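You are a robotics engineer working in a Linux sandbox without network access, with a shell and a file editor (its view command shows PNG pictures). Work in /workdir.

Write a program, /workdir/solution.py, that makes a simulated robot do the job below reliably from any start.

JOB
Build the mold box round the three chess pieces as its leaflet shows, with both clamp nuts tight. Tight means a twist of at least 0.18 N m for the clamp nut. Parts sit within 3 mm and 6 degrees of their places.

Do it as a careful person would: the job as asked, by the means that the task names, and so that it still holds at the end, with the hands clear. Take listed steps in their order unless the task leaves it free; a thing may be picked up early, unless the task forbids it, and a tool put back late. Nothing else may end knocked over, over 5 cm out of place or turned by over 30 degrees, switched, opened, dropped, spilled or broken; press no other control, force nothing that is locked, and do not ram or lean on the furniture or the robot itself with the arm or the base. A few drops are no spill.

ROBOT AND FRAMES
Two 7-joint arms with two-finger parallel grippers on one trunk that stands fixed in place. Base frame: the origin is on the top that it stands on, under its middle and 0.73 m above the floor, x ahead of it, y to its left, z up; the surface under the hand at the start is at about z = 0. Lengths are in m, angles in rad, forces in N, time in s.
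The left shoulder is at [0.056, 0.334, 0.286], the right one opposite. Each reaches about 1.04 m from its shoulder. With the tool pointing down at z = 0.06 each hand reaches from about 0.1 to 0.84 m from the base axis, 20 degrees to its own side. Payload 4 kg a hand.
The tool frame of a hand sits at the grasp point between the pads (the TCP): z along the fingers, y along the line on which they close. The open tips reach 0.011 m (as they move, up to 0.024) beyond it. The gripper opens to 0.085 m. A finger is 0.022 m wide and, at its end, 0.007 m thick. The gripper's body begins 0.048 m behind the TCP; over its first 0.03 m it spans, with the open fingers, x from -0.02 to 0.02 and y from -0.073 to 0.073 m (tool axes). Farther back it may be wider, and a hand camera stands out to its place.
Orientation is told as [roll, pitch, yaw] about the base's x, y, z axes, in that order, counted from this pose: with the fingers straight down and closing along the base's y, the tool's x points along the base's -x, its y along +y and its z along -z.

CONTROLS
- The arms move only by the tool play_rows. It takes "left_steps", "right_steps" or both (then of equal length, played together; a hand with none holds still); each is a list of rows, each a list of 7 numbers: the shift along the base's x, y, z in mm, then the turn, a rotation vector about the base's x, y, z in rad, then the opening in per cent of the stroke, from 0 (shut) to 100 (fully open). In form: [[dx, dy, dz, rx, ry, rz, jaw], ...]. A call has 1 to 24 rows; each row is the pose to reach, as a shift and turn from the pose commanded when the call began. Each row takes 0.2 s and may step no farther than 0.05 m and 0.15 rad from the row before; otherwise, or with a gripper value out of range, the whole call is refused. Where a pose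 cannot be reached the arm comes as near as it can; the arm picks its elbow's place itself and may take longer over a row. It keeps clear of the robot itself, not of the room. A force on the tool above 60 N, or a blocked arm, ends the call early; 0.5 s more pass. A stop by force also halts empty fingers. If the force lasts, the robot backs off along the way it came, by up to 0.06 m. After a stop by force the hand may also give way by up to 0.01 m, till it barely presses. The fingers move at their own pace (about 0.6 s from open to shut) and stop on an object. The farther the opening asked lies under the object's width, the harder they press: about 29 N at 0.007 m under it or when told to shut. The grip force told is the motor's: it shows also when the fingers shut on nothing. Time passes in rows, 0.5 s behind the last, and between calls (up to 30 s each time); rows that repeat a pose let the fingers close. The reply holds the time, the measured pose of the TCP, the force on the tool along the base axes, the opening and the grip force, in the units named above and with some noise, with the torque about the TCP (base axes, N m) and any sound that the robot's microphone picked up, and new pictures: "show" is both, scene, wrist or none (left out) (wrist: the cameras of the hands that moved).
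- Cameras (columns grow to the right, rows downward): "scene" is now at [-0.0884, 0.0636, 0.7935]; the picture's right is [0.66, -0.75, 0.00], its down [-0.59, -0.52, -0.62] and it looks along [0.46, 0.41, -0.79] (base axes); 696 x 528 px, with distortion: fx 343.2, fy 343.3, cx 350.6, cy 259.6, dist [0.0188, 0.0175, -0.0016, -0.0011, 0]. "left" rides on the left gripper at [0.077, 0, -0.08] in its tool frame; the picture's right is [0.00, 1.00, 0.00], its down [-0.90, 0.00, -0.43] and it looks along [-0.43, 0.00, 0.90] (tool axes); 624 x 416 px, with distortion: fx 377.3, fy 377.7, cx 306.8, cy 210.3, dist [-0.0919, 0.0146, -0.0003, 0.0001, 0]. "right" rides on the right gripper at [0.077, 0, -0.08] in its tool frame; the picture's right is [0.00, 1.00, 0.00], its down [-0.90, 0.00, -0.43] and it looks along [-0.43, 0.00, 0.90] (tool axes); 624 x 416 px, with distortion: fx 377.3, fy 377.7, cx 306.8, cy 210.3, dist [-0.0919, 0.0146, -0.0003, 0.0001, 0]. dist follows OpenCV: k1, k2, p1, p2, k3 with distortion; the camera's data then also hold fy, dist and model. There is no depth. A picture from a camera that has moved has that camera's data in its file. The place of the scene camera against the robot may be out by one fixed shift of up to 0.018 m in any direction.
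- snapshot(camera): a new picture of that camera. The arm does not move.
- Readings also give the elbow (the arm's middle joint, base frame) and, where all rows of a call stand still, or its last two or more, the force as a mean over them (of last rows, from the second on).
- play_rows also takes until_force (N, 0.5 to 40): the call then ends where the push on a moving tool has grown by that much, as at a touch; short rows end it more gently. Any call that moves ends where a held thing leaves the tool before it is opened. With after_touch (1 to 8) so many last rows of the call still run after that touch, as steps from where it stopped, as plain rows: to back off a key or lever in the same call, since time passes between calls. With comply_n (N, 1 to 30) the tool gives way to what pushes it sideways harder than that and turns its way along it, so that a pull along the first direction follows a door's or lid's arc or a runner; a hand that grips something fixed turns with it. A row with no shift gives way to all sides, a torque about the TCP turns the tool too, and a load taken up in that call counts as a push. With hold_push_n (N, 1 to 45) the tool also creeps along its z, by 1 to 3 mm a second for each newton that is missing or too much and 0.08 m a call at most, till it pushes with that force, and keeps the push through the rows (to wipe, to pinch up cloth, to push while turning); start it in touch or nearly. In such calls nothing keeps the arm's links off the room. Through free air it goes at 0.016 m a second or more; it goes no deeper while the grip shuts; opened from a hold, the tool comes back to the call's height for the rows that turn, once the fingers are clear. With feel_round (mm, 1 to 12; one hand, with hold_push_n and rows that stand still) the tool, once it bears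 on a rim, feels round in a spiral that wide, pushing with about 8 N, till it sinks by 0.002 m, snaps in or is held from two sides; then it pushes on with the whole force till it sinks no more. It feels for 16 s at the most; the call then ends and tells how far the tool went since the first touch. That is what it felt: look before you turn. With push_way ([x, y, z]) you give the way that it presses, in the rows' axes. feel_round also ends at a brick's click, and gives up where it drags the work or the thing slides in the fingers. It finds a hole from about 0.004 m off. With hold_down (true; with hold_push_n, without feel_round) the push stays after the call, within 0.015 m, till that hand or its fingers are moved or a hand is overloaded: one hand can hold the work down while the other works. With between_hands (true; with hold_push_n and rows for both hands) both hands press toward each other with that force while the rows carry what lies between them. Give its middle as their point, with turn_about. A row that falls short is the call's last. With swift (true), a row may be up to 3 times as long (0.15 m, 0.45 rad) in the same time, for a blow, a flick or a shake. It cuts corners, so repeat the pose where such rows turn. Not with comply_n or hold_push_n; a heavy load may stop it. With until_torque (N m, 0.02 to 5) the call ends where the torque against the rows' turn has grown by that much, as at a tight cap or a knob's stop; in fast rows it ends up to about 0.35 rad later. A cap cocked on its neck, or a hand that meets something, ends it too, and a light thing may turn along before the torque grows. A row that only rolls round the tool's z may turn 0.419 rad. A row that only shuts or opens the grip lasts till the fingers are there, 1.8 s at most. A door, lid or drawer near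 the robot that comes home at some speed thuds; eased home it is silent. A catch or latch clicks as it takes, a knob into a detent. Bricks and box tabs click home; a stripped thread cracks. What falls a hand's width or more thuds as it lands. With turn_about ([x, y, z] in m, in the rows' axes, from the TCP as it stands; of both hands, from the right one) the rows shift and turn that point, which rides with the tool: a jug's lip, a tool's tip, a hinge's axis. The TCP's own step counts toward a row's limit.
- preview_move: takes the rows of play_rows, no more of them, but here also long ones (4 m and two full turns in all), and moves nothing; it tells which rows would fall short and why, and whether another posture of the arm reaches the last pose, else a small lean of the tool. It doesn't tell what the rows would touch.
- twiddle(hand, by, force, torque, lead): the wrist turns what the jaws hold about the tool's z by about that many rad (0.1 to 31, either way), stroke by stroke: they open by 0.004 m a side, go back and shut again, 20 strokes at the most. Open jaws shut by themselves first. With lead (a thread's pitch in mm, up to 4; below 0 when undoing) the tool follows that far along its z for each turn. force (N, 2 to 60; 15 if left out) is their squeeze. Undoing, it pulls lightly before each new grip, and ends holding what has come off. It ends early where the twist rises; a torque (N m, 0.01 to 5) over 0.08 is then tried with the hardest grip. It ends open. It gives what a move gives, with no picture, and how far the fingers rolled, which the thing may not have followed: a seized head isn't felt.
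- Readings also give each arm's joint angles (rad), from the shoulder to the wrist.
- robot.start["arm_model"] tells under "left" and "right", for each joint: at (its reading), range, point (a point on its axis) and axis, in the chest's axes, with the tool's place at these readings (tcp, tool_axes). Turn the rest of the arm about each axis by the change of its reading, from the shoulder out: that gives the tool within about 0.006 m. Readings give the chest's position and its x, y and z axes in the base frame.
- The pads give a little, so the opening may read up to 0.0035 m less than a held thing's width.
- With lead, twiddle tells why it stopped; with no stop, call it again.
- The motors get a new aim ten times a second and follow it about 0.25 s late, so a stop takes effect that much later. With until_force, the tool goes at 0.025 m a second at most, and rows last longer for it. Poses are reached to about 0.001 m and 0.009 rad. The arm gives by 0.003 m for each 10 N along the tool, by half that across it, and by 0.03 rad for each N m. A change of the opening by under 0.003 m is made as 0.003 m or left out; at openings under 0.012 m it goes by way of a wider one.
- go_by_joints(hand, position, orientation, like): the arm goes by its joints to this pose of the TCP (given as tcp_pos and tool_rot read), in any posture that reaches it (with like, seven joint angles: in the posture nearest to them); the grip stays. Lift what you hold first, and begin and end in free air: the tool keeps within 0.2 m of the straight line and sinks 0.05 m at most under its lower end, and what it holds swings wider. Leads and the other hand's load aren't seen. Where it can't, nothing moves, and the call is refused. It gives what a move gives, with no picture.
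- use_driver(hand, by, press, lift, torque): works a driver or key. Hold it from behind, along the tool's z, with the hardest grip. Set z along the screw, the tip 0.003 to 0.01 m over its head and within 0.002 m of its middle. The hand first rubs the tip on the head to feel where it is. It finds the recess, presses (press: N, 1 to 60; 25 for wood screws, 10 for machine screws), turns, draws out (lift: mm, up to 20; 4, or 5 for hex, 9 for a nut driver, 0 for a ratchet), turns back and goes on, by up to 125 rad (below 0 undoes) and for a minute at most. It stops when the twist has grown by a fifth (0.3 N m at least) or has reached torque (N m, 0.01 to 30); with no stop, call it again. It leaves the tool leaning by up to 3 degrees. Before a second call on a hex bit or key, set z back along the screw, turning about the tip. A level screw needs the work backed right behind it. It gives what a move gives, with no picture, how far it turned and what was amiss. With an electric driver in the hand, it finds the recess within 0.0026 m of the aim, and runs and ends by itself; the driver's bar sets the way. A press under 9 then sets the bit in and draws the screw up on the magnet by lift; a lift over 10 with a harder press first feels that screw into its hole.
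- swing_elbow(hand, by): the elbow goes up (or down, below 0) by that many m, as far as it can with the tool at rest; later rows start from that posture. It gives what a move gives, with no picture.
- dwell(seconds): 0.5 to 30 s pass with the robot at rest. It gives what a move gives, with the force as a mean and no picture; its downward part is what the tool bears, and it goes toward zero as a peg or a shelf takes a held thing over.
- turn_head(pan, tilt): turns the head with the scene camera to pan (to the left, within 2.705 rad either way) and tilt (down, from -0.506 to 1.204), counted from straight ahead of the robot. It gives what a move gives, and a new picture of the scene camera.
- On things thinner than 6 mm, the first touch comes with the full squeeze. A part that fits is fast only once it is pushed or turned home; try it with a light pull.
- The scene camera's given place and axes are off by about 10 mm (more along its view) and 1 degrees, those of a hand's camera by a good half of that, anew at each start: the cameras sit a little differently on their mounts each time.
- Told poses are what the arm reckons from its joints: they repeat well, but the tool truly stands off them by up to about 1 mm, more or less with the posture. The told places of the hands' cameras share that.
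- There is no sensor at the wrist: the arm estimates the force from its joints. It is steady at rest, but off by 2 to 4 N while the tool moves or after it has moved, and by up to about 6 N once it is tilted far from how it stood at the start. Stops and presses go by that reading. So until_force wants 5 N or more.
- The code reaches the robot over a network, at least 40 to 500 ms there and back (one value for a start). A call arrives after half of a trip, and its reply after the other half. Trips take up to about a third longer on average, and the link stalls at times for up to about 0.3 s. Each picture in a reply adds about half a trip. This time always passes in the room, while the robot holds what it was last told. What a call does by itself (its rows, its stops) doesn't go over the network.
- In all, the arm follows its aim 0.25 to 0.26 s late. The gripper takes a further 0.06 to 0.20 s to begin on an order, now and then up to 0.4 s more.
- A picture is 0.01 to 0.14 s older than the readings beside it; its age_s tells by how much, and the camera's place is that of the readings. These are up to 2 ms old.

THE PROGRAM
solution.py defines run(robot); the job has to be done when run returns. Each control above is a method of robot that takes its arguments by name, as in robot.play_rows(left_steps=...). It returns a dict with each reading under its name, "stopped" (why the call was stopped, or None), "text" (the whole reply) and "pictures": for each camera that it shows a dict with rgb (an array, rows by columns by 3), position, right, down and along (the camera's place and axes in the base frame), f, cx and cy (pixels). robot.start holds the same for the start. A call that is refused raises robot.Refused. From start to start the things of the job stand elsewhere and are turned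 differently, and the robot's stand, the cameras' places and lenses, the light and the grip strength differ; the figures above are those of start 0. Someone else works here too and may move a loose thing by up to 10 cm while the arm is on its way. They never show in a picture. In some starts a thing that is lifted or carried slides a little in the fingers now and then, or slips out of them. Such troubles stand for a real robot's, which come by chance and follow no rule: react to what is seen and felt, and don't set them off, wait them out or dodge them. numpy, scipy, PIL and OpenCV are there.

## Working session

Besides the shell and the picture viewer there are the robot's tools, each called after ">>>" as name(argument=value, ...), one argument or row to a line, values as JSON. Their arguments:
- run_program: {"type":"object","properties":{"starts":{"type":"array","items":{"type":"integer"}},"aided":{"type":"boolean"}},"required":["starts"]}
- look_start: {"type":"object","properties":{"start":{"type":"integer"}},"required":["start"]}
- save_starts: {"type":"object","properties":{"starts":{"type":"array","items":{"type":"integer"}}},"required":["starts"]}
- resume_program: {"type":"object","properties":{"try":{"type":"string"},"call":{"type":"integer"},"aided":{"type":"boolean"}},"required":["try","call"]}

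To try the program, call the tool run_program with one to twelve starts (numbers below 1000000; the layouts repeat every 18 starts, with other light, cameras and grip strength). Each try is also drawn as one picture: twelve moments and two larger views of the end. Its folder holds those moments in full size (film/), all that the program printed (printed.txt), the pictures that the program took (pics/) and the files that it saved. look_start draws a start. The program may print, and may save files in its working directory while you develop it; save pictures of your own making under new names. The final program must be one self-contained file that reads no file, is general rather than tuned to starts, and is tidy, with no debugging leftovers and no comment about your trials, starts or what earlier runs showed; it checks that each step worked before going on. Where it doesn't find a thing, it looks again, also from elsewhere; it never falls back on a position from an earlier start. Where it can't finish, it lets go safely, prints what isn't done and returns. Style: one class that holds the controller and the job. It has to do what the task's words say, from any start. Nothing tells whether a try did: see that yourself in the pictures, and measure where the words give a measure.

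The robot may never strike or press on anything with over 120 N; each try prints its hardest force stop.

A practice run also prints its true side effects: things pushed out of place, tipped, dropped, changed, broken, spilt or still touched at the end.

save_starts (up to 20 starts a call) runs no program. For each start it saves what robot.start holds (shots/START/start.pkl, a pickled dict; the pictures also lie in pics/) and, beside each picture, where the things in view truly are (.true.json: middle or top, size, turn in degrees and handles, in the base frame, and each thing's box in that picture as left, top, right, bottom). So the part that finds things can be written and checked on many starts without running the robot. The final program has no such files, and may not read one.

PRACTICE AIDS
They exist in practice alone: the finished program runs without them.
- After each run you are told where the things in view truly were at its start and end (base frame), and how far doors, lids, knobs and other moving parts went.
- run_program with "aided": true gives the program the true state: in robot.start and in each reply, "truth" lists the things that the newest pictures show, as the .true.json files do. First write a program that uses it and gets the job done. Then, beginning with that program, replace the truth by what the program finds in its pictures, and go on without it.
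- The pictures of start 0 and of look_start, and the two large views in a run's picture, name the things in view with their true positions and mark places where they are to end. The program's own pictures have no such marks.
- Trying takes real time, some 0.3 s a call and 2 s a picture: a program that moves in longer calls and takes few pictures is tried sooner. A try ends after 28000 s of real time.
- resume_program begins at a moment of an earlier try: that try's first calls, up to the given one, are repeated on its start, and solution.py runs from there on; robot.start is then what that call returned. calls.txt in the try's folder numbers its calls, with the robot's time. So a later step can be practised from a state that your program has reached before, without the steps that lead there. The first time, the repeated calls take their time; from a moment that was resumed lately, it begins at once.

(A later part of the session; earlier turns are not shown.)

```bash
cd /workdir && cat src/40_vision.py
```

```text
# ----------------------------------------------------------------------------
# Vision. A body is a pair (mesh, pose); a view is a picture without distortion.
# ----------------------------------------------------------------------------

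# The mix of red, green and blue that falls off at the rim of each colour.
EDGE_KEYS = {BLUE: (-1, 0, 1), WHITE: (1, 0, 0), PURPLE: (0.8, -1, 0.2), GREEN: (-0.5, 1, -0.5),
             IVORY: (1, 0, -1), YELLOW: (1, 0, -1), ORANGE: (1, -0.5, -0.5), WOOD: (1, 0, -1),
             PAPER: (0.2, 0.2, 0.2), SHINY: (0, 0, 0)}
# Least hue, greatest hue and least saturation.
HUES = {BLUE: (205, 240, 0.3), PURPLE: (246, 290, 0.22), GREEN: (105, 160, 0.2), IVORY: (32, 58, 0.12),
        YELLOW: (32, 58, 0.16), ORANGE: (15, 44, 0.62), WOOD: (18, 45, 0.2)}
WOOD_HUE = 39.5         # up to this hue, what lies on wood can't be told from it
# BLENDS[a, b]: a thing of colour a can't be made out next to one of colour b; the last column is the table.
BLENDS = np.eye(PAPER + 1, PAPER + 2, dtype=bool)
BLENDS[:, [STEEL, BLACK, PAPER]] = True
BLENDS[np.ix_([IVORY, YELLOW, WOOD], [IVORY, YELLOW, ORANGE, WOOD])] = BLENDS[ORANGE, YELLOW] = True


def colour_cast(rgb):
    """The commonest near-grey of a picture, as a share of its green."""
    pixels = cv2.blur(rgb.astype("f4"), (5, 5))[::4, ::4].reshape(-1, 3)
    pixels = pixels[(pixels.min(1) > 35) & (pixels.max(1) < 240)]
    casts, cast = np.log(pixels / pixels[:, 1:2]), np.zeros(3)
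    for radius in (0.22, 0.12, 0.07, 0.05, 0.04):
        near = casts[np.linalg.norm(casts - cast, axis=1) < radius]
        if len(near) > 50:
            cast = np.median(near, axis=0)
    return np.exp(cast)


def view_of(picture, cast):
    height, width = picture["rgb"].shape[:2]
    f, border = picture["f"], np.array([28, 18])
    lens = np.array([[f, 0, picture["cx"]], [0, picture.get("fy", f), picture["cy"]], [0, 0, 1]])
    centre = lens[:2, 2] + border
    u, v = cv2.initUndistortRectifyMap(
        lens, np.array(picture.get("dist", np.zeros(5)), float), None,
        np.array([[f, 0, centre[0]], [0, f, centre[1]], [0, 0, 1]]),
        (width + 2 * border[0], height + 2 * border[1]), cv2.CV_32FC1)
    rgb = cv2.remap((picture["rgb"] / cast).astype("f4"), u, v, cv2.INTER_CUBIC, borderMode=cv2.BORDER_REPLICATE)
    axes = np.array([picture["right"], picture["down"], picture["along"]]).T
    told = pose_of(picture["position"], Rotation.from_matrix(axes).as_matrix())
    hsv = cv2.cvtColor(cv2.GaussianBlur(np.maximum(rgb, 0), (0, 0), 0.9) / 255, cv2.COLOR_RGB2HSV)
    return SimpleNamespace(rgb=rgb, hsv=hsv, f=f, centre=centre, told=told, pose=told, fingers=[],
                           valid=(u > 1) & (u < width - 2) & (v > 1) & (v < height - 2))


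def grown(mask, pixels):
    return cv2.dilate(mask.astype("u1"), np.ones((2 * pixels + 1,) * 2)) > 0


def paper_mask(view):
    """Where a picture is bright and has print on it."""
    grey = view.rgb.mean(2)
    blank = cv2.morphologyEx(grey, cv2.MORPH_CLOSE, np.ones((7, 7)))
    bright = blank > 1.35 * np.percentile(grey[view.valid], 30)
    printed = grown(bright & (grey < 0.7 * blank), 14) & bright & (view.hsv[..., 1] < 0.3)
    return ~grown(~grown(printed, 8), 8) & view.valid


def colour_mask(view, colour):
    if colour == PAPER:
        return paper_mask(view)
    low, high, vivid = HUES[colour]
    hue, saturation, value = np.moveaxis(view.hsv, 2, 0)
    return (hue > low) & (hue < high) & (saturation > vivid) & (saturation * value > 0.035) & view.valid


def flatten(view, points):
    """Pixels of points in the camera's frame."""
    return points[..., :2] / np.maximum(points[..., 2:], 1e-3) * view.f + view.centre


def project(view, points):
    return flatten(view, carry(inverse(view.pose), points))


def on_level(view, pixel, z):
    ray = view.pose[:3, :3] @ np.r_[(np.asarray(pixel) - view.centre) / view.f, 1]
    return view.pose[:3, 3] + ray * (z - view.pose[2, 3]) / min(ray[2], -0.05)


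def sample(image, pixels):
    grid = pixels.astype("f4")
    return cv2.remap(image.astype("f4", copy=False), grid[..., 0], grid[..., 1], cv2.INTER_LINEAR)


def front_faces(view, bodies):
    """The triangles that face the camera, in its frame, and their colours."""
    corners = np.concatenate([carry(inverse(view.pose) @ pose, mesh.points)[mesh.faces] for mesh, pose in bodies])
    front = np.linalg.det(corners) < -1e-14
    return corners[front], np.concatenate([mesh.colours for mesh, _ in bodies])[front]


def first_hit(view, corners, pixels):
    """For each pixel the nearest triangle (or -1) and its depth."""
    flat = flatten(view, corners)
    near = np.flatnonzero(((flat.max(1) >= pixels.min(0)) & (flat.min(1) <= pixels.max(0))).all(1)
                          | (corners[..., 2].min(1) < 0.001))
    if not len(near):
        return np.full(len(pixels), -1), np.full(len(pixels), np.inf)
    rays = np.c_[(pixels - view.centre) / view.f, np.ones(len(pixels))].astype("f4")
    maps = np.linalg.inv(corners[near]).astype("f4")
    a, b, c = (rays @ maps[:, :, k].T for k in range(3))
    nearness = (a + b + c) * ((a >= 0) & (b >= 0) & (c >= 0))
    best = nearness.max(1)
    return np.where(best > 0, near[nearness.argmax(1)], -1), 1 / np.maximum(best, 1e-6)


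def silhouette(view, bodies):
    mask = np.zeros(view.valid.shape, "u1")
    if bodies:
        corners = front_faces(view, bodies)[0]
        corners = corners[corners[..., 2].min(1) > 0.01]
        for triangle in np.round(flatten(view, corners) * 8).astype("i4"):
            cv2.fillConvexPoly(mask, triangle, 1, shift=3)
    return mask > 0


def outline(view, mesh, pose, others, count=260):
    """Points on a body's rim that are in sight, with the outward normal in the picture."""
    points = carry(inverse(view.pose) @ pose, mesh.points)
    front = np.linalg.det(points[mesh.faces]) < 0
    a, b, face, other = mesh.edges.T
    rim = (front[face] != front[other]) & (np.minimum(points[a, 2], points[b, 2]) > 0.03)
    rim &= np.isin(mesh.colours[face], list(EDGE_KEYS))
    a, b, colour = np.where(front[face], a, b)[rim], np.where(front[face], b, a)[rim], mesh.colours[face[rim]]
    run = flatten(view, points[b]) - flatten(view, points[a])
    length = np.hypot(*run.T) + 1e-9
    spacing = np.clip(length.sum() / (3 * count), 1.5, 5.0)
    along = np.arange(spacing / 2, length.sum(), spacing)
    k = np.searchsorted(np.cumsum(length), along)
    t = 1 + (along - np.cumsum(length)[k]) / length[k]
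    t = (t * points[a[k], 2] / (t * points[a[k], 2] + (1 - t) * points[b[k], 2]))[:, None]
    spots = points[a[k]] * (1 - t) + points[b[k]] * t
    pixels = flatten(view, spots)
    inside = ((pixels > 5) & (pixels < np.array(view.valid.shape[::-1]) - 6)).all(1)
    k, spots, pixels = k[inside], spots[inside], pixels[inside]
    normals, seen = np.c_[-run[k, 1], run[k, 0]] / length[k, None], np.ones(len(k), bool)
    if len(k):
        corners, colours = front_faces(view, [(mesh, pose)] + others + view.fingers)
        colours = np.r_[colours, -1]
        seen = first_hit(view, corners, pixels + 0.05 * normals)[1] > spots[:, 2] - 0.001
        for offset in (-2, -1, 1, 3):
            beside = pixels + offset * normals
            there = colours[first_hit(view, corners, beside)[0]]
            seen &= there == colour[k] if offset < 0 else ~BLENDS[colour[k], there]
            seen &= view.valid[beside[:, 1].astype(int), beside[:, 0].astype(int)]
    return SimpleNamespace(points=carry(inverse(pose) @ view.pose, spots[seen]), pixels=pixels[seen],
                           normals=normals[seen], colours=colour[k][seen])


def find_edges(view, rim, reach):
    """How far along its normal each rim point has an edge in the picture, and how clear that is."""
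    steps = np.arange(-reach - 1.5, reach + 1.51, 0.5)
    lines = rim.pixels[:, None] + steps[:, None] * rim.normals[:, None]
    sideways = (rim.normals[:, ::-1] * [1, -1])[:, None]
    profiles = np.mean([sample(view.rgb, lines + side * sideways) for side in (-1.2, 0, 1.2)], axis=0)
    profiles = (profiles[:, 1:] + profiles[:, :-1]) / 2
    key = np.einsum("nsc,nc->ns", profiles, np.array([EDGE_KEYS[colour] for colour in rim.colours]))
    light = np.where(rim.colours[:, None] == PAPER, 1, profiles.sum(2) + 1)
    # This is nought where only the shading changes.
    drop = (key[:, :-3] * light[:, 3:] - key[:, 3:] * light[:, :-3]) / light.mean(1, keepdims=True)
    change = np.linalg.norm(profiles[:, :-3] - profiles[:, 3:], axis=2) / 2
    drop = np.where(rim.colours[:, None] == SHINY, change, drop)
    before, here, after, offsets = drop[:, :-2], drop[:, 1:-1], drop[:, 2:], steps[3:-3]
    peaks = np.where((here >= before) & (here > after), here, 0)
    best = np.arange(len(key)), (peaks * np.exp(-0.5 * (offsets / reach) ** 2)).argmax(1)
    bend = np.minimum(before[best] - 2 * here[best] + after[best], -1e-6)
    offset = offsets[best[1]] + np.clip(0.25 * (before[best] - after[best]) / bend, -0.25, 0.25)
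    return offset, np.clip((peaks[best] - 3) / 8, 0, 1)


def fit(views, mesh, pose, doubt, others=(), reaches=(8, 4, 2.5), axes=None):
    """Moves a body till its rim lies on the edges in the pictures.

    doubt: how far it may be from `pose` (three shifts and three turns, about the pose `axes`).
    The result's support is the share of the rim that the pictures bear out.
    """
    axes = pose_of(pose[:3, 3]) if axes is None else axes
    local, state = inverse(axes) @ pose, np.zeros(7)
    scale = np.r_[doubt, 0.25]
    result = SimpleNamespace(pose=pose, support=0.0, count=0, miss=np.inf)
    for reach in reaches:
        rows, offsets, weights = [], [], []
        for view in views:
            rim = outline(view, mesh, result.pose, list(others))
            if len(rim.pixels):
                offset, weight = find_edges(view, rim, reach)
                seen = carry(inverse(view.pose) @ result.pose, rim.points)
                pull = np.c_[rim.normals, -(rim.normals * seen[:, :2]).sum(1) / seen[:, 2]] * view.f / seen[:, 2:]
                pull = pull @ (view.pose[:3, :3].T @ axes[:3, :3])
                lever = carry(inverse(axes) @ result.pose, rim.points) - state[:3]
                rows.append(np.c_[pull, np.cross(lever, pull), rim.colours != WHITE])
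                offsets.append(offset - state[6] * (rim.colours != WHITE))
                weights.append(weight)
        if sum(map(len, rows)) < 12:
            return SimpleNamespace(pose=pose, support=0.0, count=0, miss=np.inf)
        rows, offsets, weights = np.vstack(rows) * scale, np.concatenate(offsets), np.concatenate(weights)
        trust, step = min(1.0, 60 / len(rows)) / 0.3 ** 2, np.zeros(7)
        for width in np.geomspace(reach, max(0.5, reach / 5), 5):
            robust = trust * weights / (1 + ((offsets - rows @ step) / width) ** 2) ** 2
            step = np.linalg.solve((rows.T * robust) @ rows + np.eye(7), (rows.T * robust) @ offsets - state / scale)
        state = state + step * scale
        misses = np.abs(offsets - rows @ step)
        result = SimpleNamespace(pose=axes @ nudge(state[:6]) @ local, count=len(rows),
                                 support=np.mean((misses < 1.0) & (weights > 0.2)),
                                 miss=np.mean(np.where(weights > 0.2, np.minimum(misses, 2), 2)))
    return result


def doubt_of(level, height, tilt, yaw):
    """Doubts in mm and degrees as the six numbers that `fit` takes."""
    return np.r_[np.array([level, level, height]) / 1000, np.radians([tilt, tilt, yaw])]


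def agreement(view, mesh, pose, others=()):
    """How well a body's colour fills just its shape in a picture, and the share of it that is in sight."""
    points = carry(inverse(view.pose) @ pose, mesh.points)
    if points[:, 2].max() < 0.05:
        return 0.0, 0.0
    size = np.array(view.valid.shape[::-1])
    flat = np.clip(flatten(view, points), -size, 2 * size)
    step = max(np.sqrt(np.ptp(flat, axis=0).prod() / 900), 1)
    grid = np.dstack(np.meshgrid(*(np.arange(low - 3 * step, high + 3 * step, step)
                                   for low, high in zip(flat.min(0), flat.max(0)))))
    pixels, own = grid.reshape(-1, 2), front_faces(view, [(mesh, pose)])[0]
    shape = first_hit(view, own, pixels)[0] >= 0
    corners, colours = front_faces(view, [(mesh, pose)] + list(others) + view.fingers)
    hit = first_hit(view, corners, pixels)[0]
    colour, there = mesh.colours[0], np.r_[colours, -1][hit]
    valid = sample(view.valid, grid).ravel() > 0.9
    mine = (hit >= 0) & (hit < len(own)) & (there == colour) & valid
    round_it = grown(shape.reshape(grid.shape[:2]), 3).ravel() & ~mine & ~BLENDS[colour, there] & valid
    coloured = sample(colour_mask(view, colour), grid).ravel() > 0.5
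    return ((coloured & mine).sum() / max((mine | coloured & round_it).sum(), 1),
            mine.sum() / max(shape.sum(), 1))


def search(views, kind, others=()):
    """The level pose at which a kind's pattern agrees best with the pictures, and how well (up to 1)."""
    pattern, fields, layers = kind.pattern, [], []
    for view in views:
        known = view.valid & ~silhouette(view, list(others) + view.fingers)
        fields.append(np.dstack([(2.0 * colour_mask(view, kind.colour) - 1) * known, known]).astype("f4"))
    xs, ys = np.arange(-0.3, 0.95, pattern.cell), np.arange(-1.1, 1.1, pattern.cell)
    for z in np.unique(pattern.points[:, 2]):
        ground = np.dstack(np.meshgrid(xs, ys, z))
        total = sum(sample(field, project(view, ground)) for view, field in zip(views, fields))
        layers.append((total[..., 0] / np.maximum(total[..., 1], 1), pattern.points[:, 2] == z))
    half = int(np.linalg.norm(pattern.points[:, :2], axis=1).max() / pattern.cell) + 1
    best = (None, -np.inf)
    for yaw in np.radians(np.arange(0, 180 if len(layers) == 1 else 360, 4)):
        u, v = np.round(pattern.points @ turn((0, 0, yaw))[:2].T / pattern.cell).astype(int).T + half
        scores = 0
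        for layer, rows in layers:
            kernel = np.zeros((2 * half + 1,) * 2, "f4")
            np.add.at(kernel, (v[rows], u[rows]), pattern.weights[rows])
            scores = scores + cv2.filter2D(layer, -1, kernel, borderType=cv2.BORDER_CONSTANT)
        row, column = np.unravel_index(scores.argmax(), scores.shape)
        if scores[row, column] > best[1]:
            best = (flat_pose(xs[column], ys[row], 0, yaw), scores[row, column])
    return best


def stray_mask(view, colour, bodies):
    """Where a picture has a colour that the bodies don't account for."""
    wood = [body for body in bodies if body[0].colours[0] == WOOD]
    alike = [body for body in bodies if BLENDS[colour, body[0].colours[0]] and body[0].colours[0] != WOOD]
    mask = colour_mask(view, colour) & ~grown(silhouette(view, alike + view.fingers), 3)
    if BLENDS[colour, WOOD]:
        mask &= ~grown(silhouette(view, wood), 3) | (view.hsv[..., 0] > WOOD_HUE)
    return mask


def blobs(view, colour, bodies):
    """The middles of patches of a colour, of a part's size, that the bodies don't account for."""
    mask = grown(~grown(~stray_mask(view, colour, bodies), 1), 1)
    stats, middles = cv2.connectedComponentsWithStats(mask.astype("u1"))[2:]
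    found = []
    for area, middle in zip(stats[1:, cv2.CC_STAT_AREA], middles[1:]):
        distance = np.linalg.norm(on_level(view, middle, 0.02) - view.pose[:3, 3])
        if distance < 0.6 and 0.012 < np.sqrt(area) * distance / view.f < (0.07 if colour in SMALL_PARTS else 0.16):
            found.append(middle)
    return found


def turned_by_grooves(view, pose):
    """A post's pose, turned so that its grooves lie where the picture has them, and how plain that is."""
    patch = np.array([(x, y, 69) for x in (6.2, 7.2, 8.2) for y in (-1.5, 0, 1.5)]) / 1000
    turns = [pose @ flat_pose(0, 0, 0, k * np.pi / 2) for k in range(4)]
    top = np.median(sample(view.rgb, project(view, carry(pose, patch - [0.0072, 0, 0]))[None])[0], axis=0)
    unlike = np.array([np.linalg.norm(sample(view.rgb, project(view, carry(way, patch))[None])[0] - top, axis=1).mean()
                       for way in turns]) / (np.linalg.norm(top) + 1)
    pairs = np.log(unlike + 0.03) + np.log(np.roll(unlike, -1) + 0.03)
    return turns[pairs.argmax()], pairs.max() - np.sort(pairs)[-2]


def has_bore(view, pose):
    """Whether the top of a nut at this pose is darker in its middle."""
    bore, ring = (np.median(sample(view.rgb, project(view, carry(pose, np.c_[circle(radius), np.full(32, 14)] / 1000))[None])
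                            .sum(2)) for radius in (1.8, 8))
    return bore < 0.7 * ring


def recognise(view, pixel, names, z, others):
    """The upright small part that best explains the patch round a pixel, as (kind, pose), or None."""
    options = []
    for name in names:
        kind = KINDS[name]
        spot = on_level(view, pixel, z + kind.cloud[:, 2].mean())
        for yaw in (0, 0.52, 1.05) if name == "post" else (0,):
            doubt = doubt_of(8, 0.2, 0.05, 15 if name == "post" else 0.01)
            result = fit([view], kind.mesh, flat_pose(*spot[:2], z, yaw), doubt, others, (10, 5, 2.5))
            if name == "nut":
                result = fit([view], kind.face, result.pose, doubt, others, (4, 3, 2.5))
            score, in_sight = agreement(view, kind.mesh, result.pose, others)
            if in_sight < 0.6 or score < 0.65 or result.support < 0.4:
                continue
            if name != "nut":
                options.append((score - 0.15 * result.miss, name, result.pose))
            elif result.support > 0.65 and has_bore(view, result.pose):
                return name, result.pose
    return max(options, key=lambda option: option[0])[1:] if options else None


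def adopt(part, view, kind, pose):
    """Takes over what a picture shows of a part. It is sure once a close look bears out an earlier one."""
    distance = np.linalg.norm(pose[:3, 3] - view.pose[:3, 3])
    part.sure = distance < 0.3 and apart(part.pose, pose) < 0.006
    if kind == "post":
        pose, plain = turned_by_grooves(view, pose)
        part.sure &= plain > 0.4
    part.kind, part.pose, part.seen_from = kind, pose, distance


def fit_into_patches(views, kind, spots, others):
    """A few unlike poses that put a part within its colour in all the pictures, sought at random from some spots."""
    random = np.random.default_rng(len(others))
    fields = [cv2.distanceTransform((~stray_mask(view, kind.colour, others)).astype("u1"), cv2.DIST_L2, 3).clip(0, 60)
              for view in views]
    points = np.vstack([random.choice(kind.cloud, 90), random.choice(kind.mesh.points, 30)]) - kind.middle

    def cost(middles, rotations):
        placed = middles[:, None] + points @ rotations.as_matrix().transpose(0, 2, 1)
        outside = sum(np.log(sample(field - 60, project(view, placed)) / 3 + 21) for view, field in zip(views, fields))
        strayed = np.maximum(np.linalg.norm(middles - spots, axis=1) - 0.015 - kind.half.max() / 2, 0)
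        return (outside + 1000 * np.maximum(-placed[..., 2], 0)).mean(1) + 200 * strayed

    middles, rotations = spots + random.normal(0, 0.005, spots.shape), Rotation.random(len(spots), random)
    costs = cost(middles, rotations)
    for spread in np.geomspace(1, 0.03, 240):
        steps = random.normal(0, spread, (len(spots), 6)) * (random.random((len(spots), 6)) < 0.5)
        trial = middles + 0.02 * steps[:, :3], Rotation.from_rotvec(0.6 * steps[:, 3:]) * rotations
        new = cost(*trial)
        better = new < costs
        if better.any():
            middles[better], rotations[better], costs[better] = trial[0][better], trial[1][better], new[better]
    poses = []
    for k in np.argsort(costs):
        pose = pose_of(middles[k], rotations[k].as_matrix()) @ pose_of(-kind.middle)
        if len(poses) < 3 and all(mismatch(kind, pose, other) > 0.005 for other in poses):
            poses.append(pose)
    return poses


def mismatch(kind, a, b):
    """How far a part's corners at one pose are from those at another, whichever way round it is counted."""
    corners = kind.middle + kind.half * np.array(list(product((-1, 1), repeat=3)))
    return min(np.linalg.norm(carry(a @ way, corners) - carry(b, corners), axis=1).mean() for way in kind.spins)


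def flat_nut(views, middle, others):
    """The pose of a nut that lies flat near a point, or None. Its boss is up where the pictures show that rim."""
    result = fit(views, KINDS["nut"].face, pose_of(middle - NUT_BODY), doubt_of(5, 5, 0.1, 0.1), others, (14, 8, 4, 2.5))
    over = turned_over(result.pose, NUT_BODY, (1, 0, 0))
    boss = np.mean([fit([view], NUT_BOSS, over, doubt_of(0.8, 0.8, 0.3, 0.3), others, (3, 2.5)).support
                    for view in views]) > 0.45
    bored = np.mean([has_bore(view, shifted(result.pose, 0.004 * boss * UP)) for view in views])
    return None if result.support < 0.55 or bored < 0.5 else over if boss else result.pose


def make_out(views, names, spots, others, guesses=()):
    """The part that best explains a patch seen from several sides, however it lies, as (kind, pose), or None."""
    others = [body for body in others if body[0].colours[0] != PAPER]
    options = []
    for name in names:
        kind = KINDS[name]
        poses = fit_into_patches(views, kind, spots, others)
        poses += [turned_over(poses[0], kind.middle, (0, 1, 0), angle) for angle in (np.pi / 2, np.pi)]
        poses += [levelled(poses[0] @ pose_of(kind.middle)) @ pose_of(-kind.middle), *guesses]
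        for pose in poses:
            flat = flat_nut(views, carry(pose, kind.middle), others) if name == "nut" else None
            if flat is not None:
                return name, grounded(kind, flat)
            for doubt, reaches in ((doubt_of(4, 4, 8, 8), (8, 4)), (doubt_of(2, 2, 4, 4), (4, 2.5))):
                result = fit(views, kind.mesh, pose, doubt, others, reaches, pose_of(carry(pose, kind.middle)))
                pose = result.pose
            filled = np.mean([agreement(view, kind.mesh, pose, others)[0] for view in views])
            if result.support > 0.4 and result.count > 60 and filled > 0.4 and height_of(kind, pose)[0] > -0.004:
                options.append((filled - result.miss, name, grounded(kind, pose)))
    return max(options, key=lambda option: option[0])[1:] if options else None


def shows_wall(view, wall, others):
    """Whether a wall's top edge is where it should be, or None where it is hidden."""
    kind = KINDS[wall.kind]
    points = carry(wall.pose, np.linspace(-0.85, 0.85, 21)[:, None] * [kind.half[0], 0, 0] + 2 * kind.middle)
    pixels, depths = project(view, points), carry(inverse(view.pose), points)[:, 2]
    seen = first_hit(view, front_faces(view, others + view.fingers)[0], pixels)[1] > depths - 0.002
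    seen &= sample(view.valid, pixels[None])[0] > 0.9
    if seen.sum() < 9:
        return None
    orange = grown(colour_mask(view, ORANGE), int(np.ceil(0.0012 * view.f / depths[seen].mean())))
    return bool(sample(orange, pixels[None])[0, seen].mean() > 0.4)


def shows_part(view, part, others):
    """Whether a picture from close above bears out a loose part's pose, which is refined by it."""
    if "wall" in part.kind and not part.astray:
        return shows_wall(view, part, others) is not False
    result = fit([view], face_of(part), part.pose, doubt_of(1.2, 0.3, 0.1, 1), others, (6, 3, 2.5),
                 pose_of(middle_of(part)))
    if result.support > 0.6:
        part.pose = grounded(KINDS[part.kind], result.pose)
    return result.support > (0.3 if part.astray else 0.4) or result.count < 30


def fit_rack(views, pose, others):
    """The rack and the walls in it, or nothing. Of its four ways round, one has the walls on the orange."""
    options = []
    for k in range(4):
        rack = pose @ flat_pose(0, 0, 0, k * np.pi / 2)
        for reaches in ((10, 5), (4, 2.5)):
            walls = [thing_of(kind, rack @ flat_pose(0, y / 1000, RACK_FLOOR / 1000)) for kind, y in RACK_SLOTS]
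            bodies = [body_of(wall) for wall in walls]
            result = fit(views, KINDS["rack"].mesh, rack, doubt_of(8, 0.3, 0.1, 4), others + bodies, reaches)
            rack = result.pose
        if result.support > 0.5:
            matches = sum((silhouette(view, bodies) * (2 * colour_mask(view, ORANGE) - 1) * view.valid).sum()
                          for view in views)
            options.append((matches, [thing_of("rack", levelled(rack, 0))] + walls))
    return max(options, key=lambda option: option[0], default=(0, []))[1]


def fit_frame(views, pose, others):
    kind = KINDS["frame"]
    result = fit(views, kind.mesh, shifted(pose, 0.012 * UP), doubt_of(8, 5, 6, 4), others, (12, 8, 4, 2.5))
    return [thing_of("frame", grounded(kind, result.pose))] if result.support > 0.5 else []


def solve_mounts(sightings, guess):
    """The base's pose and each camera's true pose on its told one, and the error that is left.

    sightings: (hand, the camera's told pose, the base's pose as that camera saw it).
    """
    hands = sorted({hand for hand, _, _ in sightings})
    corners = np.c_[rectangle(0.1, 0.05), np.zeros(4)]

    def unpack(x):
        return (guess @ flat_pose(x[0], x[1], 0, x[2]),
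                {hand: nudge(x[3 + 6 * k:9 + 6 * k]) for k, hand in enumerate(hands)})

    def errors(x):
        base, mounts = unpack(x)
        return np.array([carry(told @ mounts[hand] @ seen, corners) - carry(base, corners)
                         for hand, told, seen in sightings])

    def residuals(x):
        return np.r_[errors(x).ravel() / 0.001, x[3:] / np.tile([0.006, 0.006, 0.01, 0.01, 0.01, 0.01], len(hands))]

    x = least_squares(residuals, np.zeros(3 + 6 * len(hands)), x_scale=0.01).x
    return (*unpack(x), np.linalg.norm(errors(x), axis=2).mean(1).max())
```

```bash
cd /workdir && sed -n 1,480p src/50_class.py
```

```text
# ----------------------------------------------------------------------------
# The job
# ----------------------------------------------------------------------------

FLIGHT = 0.112          # the least height of the hand and its load on their way, above the studs
HIGH = 0.42             # a height from which the arm may go by its joints, above the leaflets
MOST_LEAN = 1.08        # rad from straight down that the tool may lean
TOUCH = 9               # N that end a careful descent
KIT_RADIUS = 0.55       # how far from the base the kit's parts are looked for
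PITCH = 1.0             # mm a turn, of the studs' thread
SNUG, TIGHT = 0.12, 0.26  # N m
ROUNDS, SETBACKS = 90, 16  # how many steps may be begun, and how many may go wrong, before the job is given up


class MoldBoxBuilder:
    """The controller and the job. A step that goes wrong raises RuntimeError and is tried anew."""

    def __init__(self, robot):
        self.robot = robot
        self.readings = dict(robot.start)
        chest = pose_of(robot.start["chest position"], np.array(robot.start["chest axes"]).T)
        self.arms = {hand: arm_of(robot.start["arm_model"][hand], chest) for hand in HANDS}
        self.trunk = trunk_cloud(self.arms.values())
        self.parked = {hand: self.arm_cloud(hand) for hand in HANDS}
        self.jaws = {hand: STROKE for hand in HANDS}
        self.casts = {camera: [] for camera in HANDS + ("scene",)}
        self.mounts = {}
        self.active = None
        self.load = None
        self.table, self.base = thing_of("table", np.eye(4)), thing_of("base", np.eye(4))
        self.seats = leaflet_seats(self.base)
        self.things, self.overview, self.album = [], [], []
        self.area = np.zeros((0, 2))
        self.last_seen = {}
        self.failed = []
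        self.upset = False
        self.tight = False

    # ---- Controller ----

    def call(self, control, **arguments):
        try:
            reply = getattr(self.robot, control)(**arguments)
        except self.robot.Refused as refusal:
            raise RuntimeError(f"{control} was refused: {refusal}") from refusal
        self.readings.update(reply)
        return reply

    def tool(self, hand):
        return pose_of(self.readings[hand + "_tcp_pos"], tool_rotation(*self.readings[hand + "_tool_rot"][::-1]))

    def joints(self, hand):
        return np.array(self.readings[hand + "_joint angles"])

    def width(self, hand):
        return self.readings[hand + "_gripper_width"]

    def play(self, hand, poses, **options):
        """Plays one row for each pose; tells whether the hand got to the last."""
        for batch in np.array_split(np.array(poses), (len(poses) + 23) // 24):
            steps = [step_between(self.tool(hand), pose) * [1000, 1000, 1000, 1, 1, 1] for pose in batch]
            rows = [[*map(float, step), float(100 * self.jaws[hand] / STROKE)] for step in steps]
            stopped = self.call("play_rows", **{hand + "_steps": rows}, **options)["stopped"]
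            if stopped or (np.abs(step_between(self.tool(hand), batch[-1])) > [0.005] * 3 + [0.04] * 3).any():
                return False
        return True

    def follow_path(self, hand, path, stride=0.03):
        return self.play(hand, paced(path, stride, True) + path[-1:])

    def move(self, hand, goal, stride=0.03):
        return self.follow_path(hand, line(self.tool(hand), goal), stride)

    def descend(self, hand, goal, stride=0.005):
        """Goes straight to a pose, or to where the hand or its load first bears on something."""
        return self.play(hand, paced(line(self.tool(hand), goal), stride, False), until_force=TOUCH)

    def at_height(self, hand, z):
        return shifted(self.tool(hand), UP * (z - self.tool(hand)[2, 3]))

    def set_jaws(self, hand, opening):
        self.jaws[hand] = min(opening, STROKE)
        self.play(hand, [self.tool(hand)] * 2)

    def hand_boxes(self, hand):
        return gripper_boxes(self.load.width if self.load else self.jaws[hand])

    def flight(self):
        return max([FLIGHT] + [height_of(KINDS[part.kind], part.pose)[1] + 0.012 for part in self.things if part.astray])

    def headroom(self, hand, pose):
        """How far the hand and its load are above the height of flight."""
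        low = lowest(pose, self.hand_boxes(hand))
        if self.load:
            low = min(low, height_of(KINDS[self.load.kind], pose @ self.load.grip)[0])
        return low - self.flight()

    def rise(self, hand):
        """Takes the hand straight up to the height of flight."""
        short = -self.headroom(hand, self.tool(hand))
        if short > 0.002:
            self.move(hand, shifted(self.tool(hand), UP * short), 0.015)

    def arm_cloud(self, hand):
        tool, elbow = self.tool(hand), self.readings[hand + "_elbow"]
        wrist = carry(tool, (0, 0, -0.31))
        return np.vstack([rod(self.arms[hand].shoulder, elbow, 0.07), rod(elbow, wrist, 0.06),
                          rod(wrist, carry(tool, (0, 0, -0.08)), 0.11)])

    def cloud(self, hand=None, without=(), above=-1.0):
        """Points on all that a hand could run into while the other one is parked."""
        points = np.vstack([carry(thing.pose, KINDS[thing.kind].cloud) for thing in all_but(self.things, without)]
                           + [self.trunk] + [self.parked[other] for other in HANDS if hand not in (None, other)])
        return points[points[:, 2] > above]

    def passable(self, hand, path, cloud):
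        """Whether the joints can follow a path with the hand and its load clear of everything."""
        arm, joints, boxes = self.arms[hand], self.joints(hand), self.hand_boxes(hand)
        least = min(slack(arm, joints) - 0.01, 0.05)
        for pose in path:
            joints = follow(arm, joints, pose, 6)
            if slack(arm, joints) < least:
                return False
        poses = path[::2] + path[-1:]
        gaps = [box_gap(pose, boxes, cloud) for pose in poses]
        if self.load:
            gaps = np.minimum(gaps, [box_gap(pose @ self.load.grip, KINDS[self.load.kind].box, cloud) for pose in poses])
        return min(gaps) >= min(0.012, gaps[0] - 0.002, gaps[-1] - 0.002)

    def find_route(self, hand, goal):
        start, cloud = self.tool(hand), self.cloud(hand, above=FLIGHT - 0.01)
        floor = max(pose[2, 3] - self.headroom(hand, pose) for pose in (start, goal))
        for height, extra_turn, pivot in product((floor, floor + 0.07, floor + 0.19), (0, 2 * np.pi, -2 * np.pi),
                                                 (None, self.arms[hand].shoulder)):
            path = route(start, goal, height, extra_turn, pivot)
            if self.passable(hand, path, cloud):
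                return path
        return None

    def bearing(self, hand, pose):
        """The direction from a shoulder to the wrist."""
        return np.arctan2(*(carry(pose, (0, 0, -0.31)) - self.arms[hand].shoulder)[1::-1])

    def resting_pose(self, hand, bearing, radius, yaw):
        return pose_of(self.arms[hand].shoulder * [1, 1, 0] + [radius * np.cos(bearing), radius * np.sin(bearing), HIGH],
                       tool_rotation(yaw))

    def swing(self, hand, bearing, radius):
        """Goes by the joints to an easy posture high up; tells whether the robot found a way."""
        pose = self.resting_pose(hand, bearing, radius, bearing + np.pi)
        try:
            self.call("go_by_joints", hand=hand, position=pose[:3, 3].tolist(), orientation=tool_angles(pose).tolist(),
                      like=upright_posture(self.arms[hand], pose).tolist())
        except RuntimeError:
            return False
        return True

    def unwind(self, hand, bearing, radius=0.4):
        """Goes high up and from there to an easy posture at a bearing, in short stages if need be."""
        pose = self.tool(hand)
        first = self.bearing(hand, pose)
        if pose[2, 3] < HIGH - 0.02:
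            high = self.resting_pose(hand, first, 0.4, tool_angles(pose)[2])
            self.follow_path(hand, self.find_route(hand, high) or route(pose, high, 0, 0))
        if self.tool(hand)[2, 3] > HIGH - 0.03 and not self.swing(hand, bearing, radius):
            for stage in np.linspace(first, bearing, int(abs(bearing - first) / 1.2) + 2)[:-1]:
                self.swing(hand, stage, 0.4)
            self.swing(hand, bearing, radius)

    def travel(self, hand, goal):
        """Takes a hand through free air to a pose, with the other hand parked."""
        if self.active not in (None, hand):
            self.park(self.active)
        self.active = hand
        self.rise(hand)
        for _ in range(3):
            self.check_load(hand)
            path = self.find_route(hand, goal)
            arrived = path is not None and self.follow_path(hand, path, 0.03 if self.load else 0.045)
            self.check_load(hand)
            if arrived:
                if abs(self.joints(hand)[2]) > 0.5:
                    self.call("swing_elbow", hand=hand, by=0.3)
                return
            self.unwind(hand, self.bearing(hand, goal))
        raise RuntimeError(f"the {hand} hand found no way")

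    def park(self, hand):
        self.rise(hand)
        self.unwind(hand, 1.6 if hand == "left" else -1.6, 0.27)
        self.parked[hand], self.active = self.arm_cloud(hand), None

    def strain(self, hand, pose, opening, cloud, least=0.001):
        """How awkward a pose is for the joints and how cramped (infinite where it can't be had), and its posture."""
        joints = upright_posture(self.arms[hand], pose)
        margin = slack(self.arms[hand], joints)
        gap = box_gap(pose, gripper_boxes(opening), cloud) if margin > 0.08 else 0
        return 0.08 / margin + 0.004 / gap if gap > least else np.inf, joints

    def effort(self, hand, joints):
        """How far a hand has to go and to turn for a posture."""
        return 0.06 * np.abs(joints - self.joints(hand)).max() + (0.3 if self.active not in (None, hand) else 0)

    # ---- Looking ----

    def look(self, camera, picture=None):
        picture = picture or self.robot.snapshot(camera=camera)["pictures"][camera]
        self.casts[camera].append(colour_cast(picture["rgb"]))
        view = view_of(picture, np.median(self.casts[camera], axis=0))
        view.camera, view.pose = camera, view.told @ self.mounts.get(camera, np.eye(4))
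        if camera in HANDS:
            view.fingers, view.yaw = [(finger_mesh(self.width(camera)), self.tool(camera))], tool_angles(self.tool(camera))[2]
        return view

    def look_round(self):
        """Pictures of the whole table from the head."""
        return [self.look("scene", self.call("turn_head", pan=pan, tilt=1.0)["pictures"]["scene"])
                for pan in (0.75, 0.0, -0.75)]

    def bodies(self, *without):
        if self.load:
            self.load.pose = self.tool(self.active) @ self.load.grip
        return [body_of(thing) for thing in all_but(self.things + [self.load], without) if thing]

    def vantages(self, hand, target, distance, unlike, aslant):
        """Poses from which a hand's camera sees a point, best first, from other sides than some earlier views."""
        cloud, found = self.cloud(hand, above=FLIGHT - 0.01), []
        for slant in sorted((0.0, 0.3, -0.3, 0.6, -0.6, 0.9, -0.9), key=lambda slant: abs(slant - aslant)):
            for yaw in np.arange(0.15, 2 * np.pi, np.pi / 8):
                pose = aimed_tool(target, distance * (1 + 0.4 * slant ** 2), yaw, slant)
                pose = shifted(pose, (carry(pose, CAMERA_AT) - target) * max(0, -self.headroom(hand, pose))
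                               / (carry(pose, CAMERA_AT) - target)[2])
                cost, joints = self.strain(hand, pose, STROKE, cloud, 0.02)
                sight = carry(pose, CAMERA_AT) - target
                along = np.clip((cloud - target) @ sight / (sight @ sight), 0.4, 1)[:, None]
                if cost < np.inf and np.linalg.norm(cloud - target - along * sight, axis=1).min() > 0.025:
                    cost += sum(np.exp(3 * np.cos(yaw - view.yaw) - 3) for view in unlike)
                    found.append((cost + abs(slant - aslant) + self.effort(hand, joints), pose))
            if len(found) >= 10:
                break
        return sorted(found, key=lambda option: option[0])

    def look_at(self, target, distance, hands=None, unlike=(), aslant=0.0):
        """A picture of a point from the hand that is best placed for it, or None."""
        options = [(cost, hand, pose) for hand in hands or ([self.active] if self.load else self.mounts)
                   for cost, pose in self.vantages(hand, target, distance, unlike, aslant)[:2]]
        loaded = self.load
        for _, hand, pose in sorted(options, key=lambda option: option[0])[:2]:
            try:
                self.travel(hand, pose)
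                return self.look(hand)
            except RuntimeError as trouble:
                if loaded and not self.load:
                    raise
                print(trouble)
        return None

    def looks_at(self, target, distance, count, aslant=0.0):
        """Pictures of a point from several sides."""
        views = []
        for _ in range(count):
            view = self.look_at(target, distance, unlike=views, aslant=aslant)
            views += [view] if view else []
        return views

    def fit_base(self, views, pose, doubt, reaches=(8, 4, 2.5)):
        """Fits the base together with the posts and the frame on it; other things only hide some of it."""
        seats = [seat for seat in self.seats if seat.part and seat.kind in ("post", "frame")]
        mesh = joined(KINDS["base"].mesh, *(moved(KINDS[seat.kind].mesh, seat.pose) for seat in seats))
        return fit(views, mesh, pose, doubt, self.bodies(self.base, *(seat.part for seat in seats)), reaches)

    def find_base(self, view):
        """The base's pose as one picture shows it, from afar or with a camera yet to be calibrated."""
        pose = search([view], KINDS["base"], [body_of(leaflet) for leaflet in self.known("leaflet")])[0]
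        if np.cos(yaw_of(pose) - yaw_of(self.base.pose)) < 0:
            pose = pose @ flat_pose(0, 0, 0, np.pi)
        results = []
        for yaw in (0,) if any(seat.part for seat in self.seats) else (0, np.pi):
            result = self.fit_base([view], pose @ flat_pose(0, 0, 0, yaw), doubt_of(12, 12, 1, 4), (16, 12, 6))
            results.append(self.fit_base([view], result.pose, doubt_of(5, 5, 2, 2), (6, 3, 2.5)))
        return min(results, key=lambda result: result.miss)

    def calibrate(self):
        """Finds how each hand's camera sits on its mount, from looks at the base from all round."""
        sightings, self.album = [], []
        for hand in HANDS:
            views = []
            for along in (0.05, -0.05, 0.03, -0.03, 0.0, 0.0):
                view = self.look_at(carry(self.base.pose, (along, 0, 0)), 0.27 + 0.01 * len(views), [hand], views)
                if view is None:
                    break
                views.append(view)
                result = self.find_base(view)
                if result.support > 0.7:
                    self.album.append(view)
                    sightings.append((hand, view.told, inverse(view.pose) @ result.pose))
                    self.base.pose = levelled(result.pose, 0)
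                if sum(sighting[0] == hand for sighting in sightings) == 4:
                    break
        if len(sightings) < 3:
            raise RuntimeError("the mold base was not seen well enough")
        self.base.pose, mounts, error = solve_mounts(sightings, self.base.pose)
        if error > 0.002:
            raise RuntimeError("the looks at the mold base don't agree")
        self.mounts = mounts
        for view in self.album:
            view.pose = view.told @ mounts[view.camera]

    def get_bearings(self):
        """Finds the leaflets and the base from the head, then calibrates the hand cameras."""
        for hand in HANDS:
            self.move(hand, self.at_height(hand, HIGH))
            self.park(hand)
        self.things, self.overview = [], self.look_round()
        for _ in range(4):
            pose, score = search(self.overview, KINDS["leaflet"], self.bodies())
            if score < 0.6:
                break
            result = fit(self.overview, KINDS["leaflet"].mesh, pose, doubt_of(25, 0.5, 0.3, 10), self.bodies(), (16, 10, 6, 3))
            self.things.append(thing_of("leaflet", result.pose))
        self.base.pose, score = search(self.overview, KINDS["base"], self.bodies())
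        if score < 0.25:
            raise RuntimeError("the mold base is not in sight")
        self.things.append(self.base)
        self.calibrate()

    def survey(self):
        """Looks over the table round the base till all the kit is found."""
        for name in ("frame", "rack"):
            self.locate(name, self.overview + self.album)
        for view in self.album:
            self.notice(view)
        for target in self.lookouts(self.base.pose[:3, 3])[1:]:
            if not any(self.missing(seat.kind) for seat in self.seats):
                break
            view = self.look_at(target, 0.42)
            if view:
                self.album.append(view)
                for name in ("frame", "rack"):
                    self.locate(name, [view])
                self.notice(view)
        for leaflet in self.known("leaflet"):
            results = [fit(self.album, KINDS["leaflet"].mesh, leaflet.pose @ flat_pose(*shift), doubt_of(15, 0.5, 0.3, 3),
                           self.bodies(leaflet), (16, 8, 4, 2.5)) for shift in ((0, 0), *circle(0.015, sides=4))]
            best = max(results, key=lambda result: result.support)
            if best.support > 0.35:
                leaflet.pose = best.pose
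        self.area = np.vstack([carry(thing.pose, KINDS[thing.kind].mesh.points)[:, :2]
                               for thing in self.things if thing.kind != "leaflet"])

    def lookouts(self, centre):
        """Points of the table to look at, nearest to a centre first."""
        points = [centre * [1, 1, 0] + [0.2 * i, 0.24 * j, 0] for i, j in product(range(-3, 4), repeat=2)]
        points = [point for point in points if point[0] > -0.05 and np.linalg.norm(point[:2] - centre[:2]) < 0.6]
        return sorted(points, key=lambda point: np.linalg.norm(point - centre) + (point[0] < 0.02))

    def locate(self, name, views):
        """Finds the rack or the frame, if it is still missing, roughly in some pictures; then measures it."""
        pose, score = (None, 0) if self.known(name) else search(views, KINDS[name], self.bodies())
        views = self.looks_at(pose[:3, 3], 0.33, 2) if score > 0.3 else []
        pose, score = search(views, KINDS[name], self.bodies()) if views else (None, 0)
        if score > 0.4:
            self.things += (fit_rack if name == "rack" else fit_frame)(views, pose, self.bodies())
        if not self.known("rest"):
            self.things += [thing_of("rest", levelled(frame.pose, 0)) for frame in self.known("frame")]
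        self.album += views

    # ---- Keeping track of things ----

    def known(self, kind):
        return [thing for thing in self.things if thing.kind == kind]

    def loose(self, kind):
        return all_but(self.known(kind), [seat.part for seat in self.seats])

    def missing(self, kind):
        return len(self.known(kind)) < sum(seat.kind == kind for seat in self.seats)

    def forget(self, part):
        self.things, self.last_seen[part.kind] = all_but(self.things, [part]), middle_of(part)

    def review(self, view, colour):
        """Brings the small loose parts of a colour up to date with a picture."""
        names = SMALL_PARTS[colour]
        for part in [part for name in names for part in self.loose(name) if not part.astray]:
            distance = np.linalg.norm(middle_of(part) - view.pose[:3, 3])
            score, in_sight = agreement(view, *body_of(part), self.bodies(part))
            if in_sight < 0.7 or (score > 0.6 and distance > 1.1 * part.seen_from) or distance > 0.6:
                continue
            pixel = project(view, carry(part.pose, KINDS[part.kind].cloud.mean(0)))
            found = recognise(view, pixel, names, part.pose[2, 3], self.bodies(part))
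            if found:
                adopt(part, view, *found)
            elif score < 0.5 or (distance < 0.3 and not part.sure):
                self.forget(part)

    def notice(self, view):
        """Reviews the small loose parts in a picture, and takes note of new ones that stand on the table."""
        for colour, names in SMALL_PARTS.items():
            self.review(view, colour)
            for pixel in blobs(view, colour, self.bodies()):
                found = recognise(view, pixel, names, 0.0, self.bodies())
                if found and apart(found[1], self.base.pose) < KIT_RADIUS and all(
                        box_gap(thing.pose, KINDS[thing.kind].box, carry(found[1], [(0, 0, 0.003)])) > 0.006
                        for thing in self.things if thing.kind not in ("leaflet", "frame", "rest")):
                    self.things.append(thing_of(None, np.eye(4)))
                    adopt(self.things[-1], view, *found)

    def seek(self, name):
        """Looks for a part, near where it was last seen, then farther off and from other sides."""
        colour = next(colour for colour, names in PARTS.items() if name in names)
        centre, views = self.last_seen.get(name, self.base.pose[:3, 3]), []
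        for part in [part for other in SMALL_PARTS.get(colour, ()) for part in self.loose(other)]:
            if not part.sure and np.linalg.norm(middle_of(part) - centre) < 0.15:
                self.forget(part)
        for distance in (0.38, 0.3):
            tried = []
            for target in [centre * [1, 1, 0]] + self.lookouts(centre):
                view = self.look_at(target, distance, unlike=views[-2:])
                if view is None:
                    continue
                views.append(view)
                if colour not in SMALL_PARTS:
                    self.locate("frame" if name == "frame" else "rack", [view])
                for spot in sorted((on_level(view, pixel, 0.02) for pixel in blobs(view, colour, self.bodies())),
                                   key=lambda spot: np.linalg.norm(spot - centre)):
                    names = [other for other in PARTS[colour] if self.missing(other)]
                    if names and all(np.linalg.norm(spot - other) > 0.03 for other in tried):
                        tried.append(spot)
                        self.examine(names, np.linspace(*(on_level(view, project(view, spot), z) for z in (0, 0.08)), 64))
                if not any(self.missing(other) for other in PARTS[colour]):
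                    return
            if not self.missing(name):
                return
        raise RuntimeError(f"no {name} was found")

    def examine(self, names, spots, part=None):
        """Looks from three sides at what lies near a row of spots, or at a known part, and takes note of it."""
        target = spots[np.abs(spots[:, 2] - 0.02).argmin()]
        views = self.looks_at(target, 0.2 + 1.2 * max(0, KINDS[names[-1]].half.max() - 0.04), 3, 0.6)
        guesses = []
        if part:
            self.forget(part)
            guesses = [part.pose]
        elif "wall" in names[0]:
            guesses = [pose_at(slot) for slot in self.stops(names[0], np.eye(3), [])]
        found = len(views) > 1 and make_out(views, names, spots, self.bodies(), guesses)
        if found and all(np.linalg.norm(middle_of(other) - middle_of(thing_of(*found))) > 0.005
                         for name in names for other in self.known(name)):
            self.settle(*found)

    def settle(self, name, pose):
        """Takes note of a part: it is in a free seat, or in the rack, or stands upright, or else it is astray."""
        kind, part = KINDS[name], thing_of(name, pose)
        upright = min((pose @ way for way in kind.turns), key=tilt_of)
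        seats = [seat for seat in self.seats if seat.kind == name and seat.part is None
                 and apart(upright, pose_at(seat)) < 0.004 and abs(upright[2, 3] - seat.pose[2, 3]) < 0.003 + seat.stop]
        slots = [slot for rack in self.known("rack") if "wall" in name for slot in rack_places(rack, name, np.eye(3))
                 if np.abs((inverse(pose_at(slot)) @ upright)[1:3, 3]).max() < 0.003 and apart(upright, pose_at(slot)) < 0.04]
        if tilt_of(upright) < 0.1 and seats:
            seats[0].part, part.pose = part, pose_at(seats[0])
        elif tilt_of(upright) < 0.1 and slots:
            part.pose = pose_at(slots[0]) @ flat_pose((inverse(pose_at(slots[0])) @ upright)[0, 3], 0)
        elif name == "frame":
            part.pose = upright
        elif tilt_of(upright) < 0.1 and "wall" not in name:
            part.pose = grounded(kind, levelled(upright))
        else:
            part.astray = part.sure = True
        self.things.append(part)

    def track(self, holder, view, guess=None):
        """Brings the pose of the base or the rack, and of the parts in it, up to date; tells whether it was seen."""
        start = holder.pose if guess is None else guess
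        for doubt, count in ((doubt_of(1, 0.4, 0.1, 0.15), 40), (doubt_of(3, 0.4, 0.1, 1.5), 120)):
            if holder is self.base:
                result, parts = self.fit_base([view], start, doubt), [seat.part for seat in self.seats if seat.part]
            else:
```

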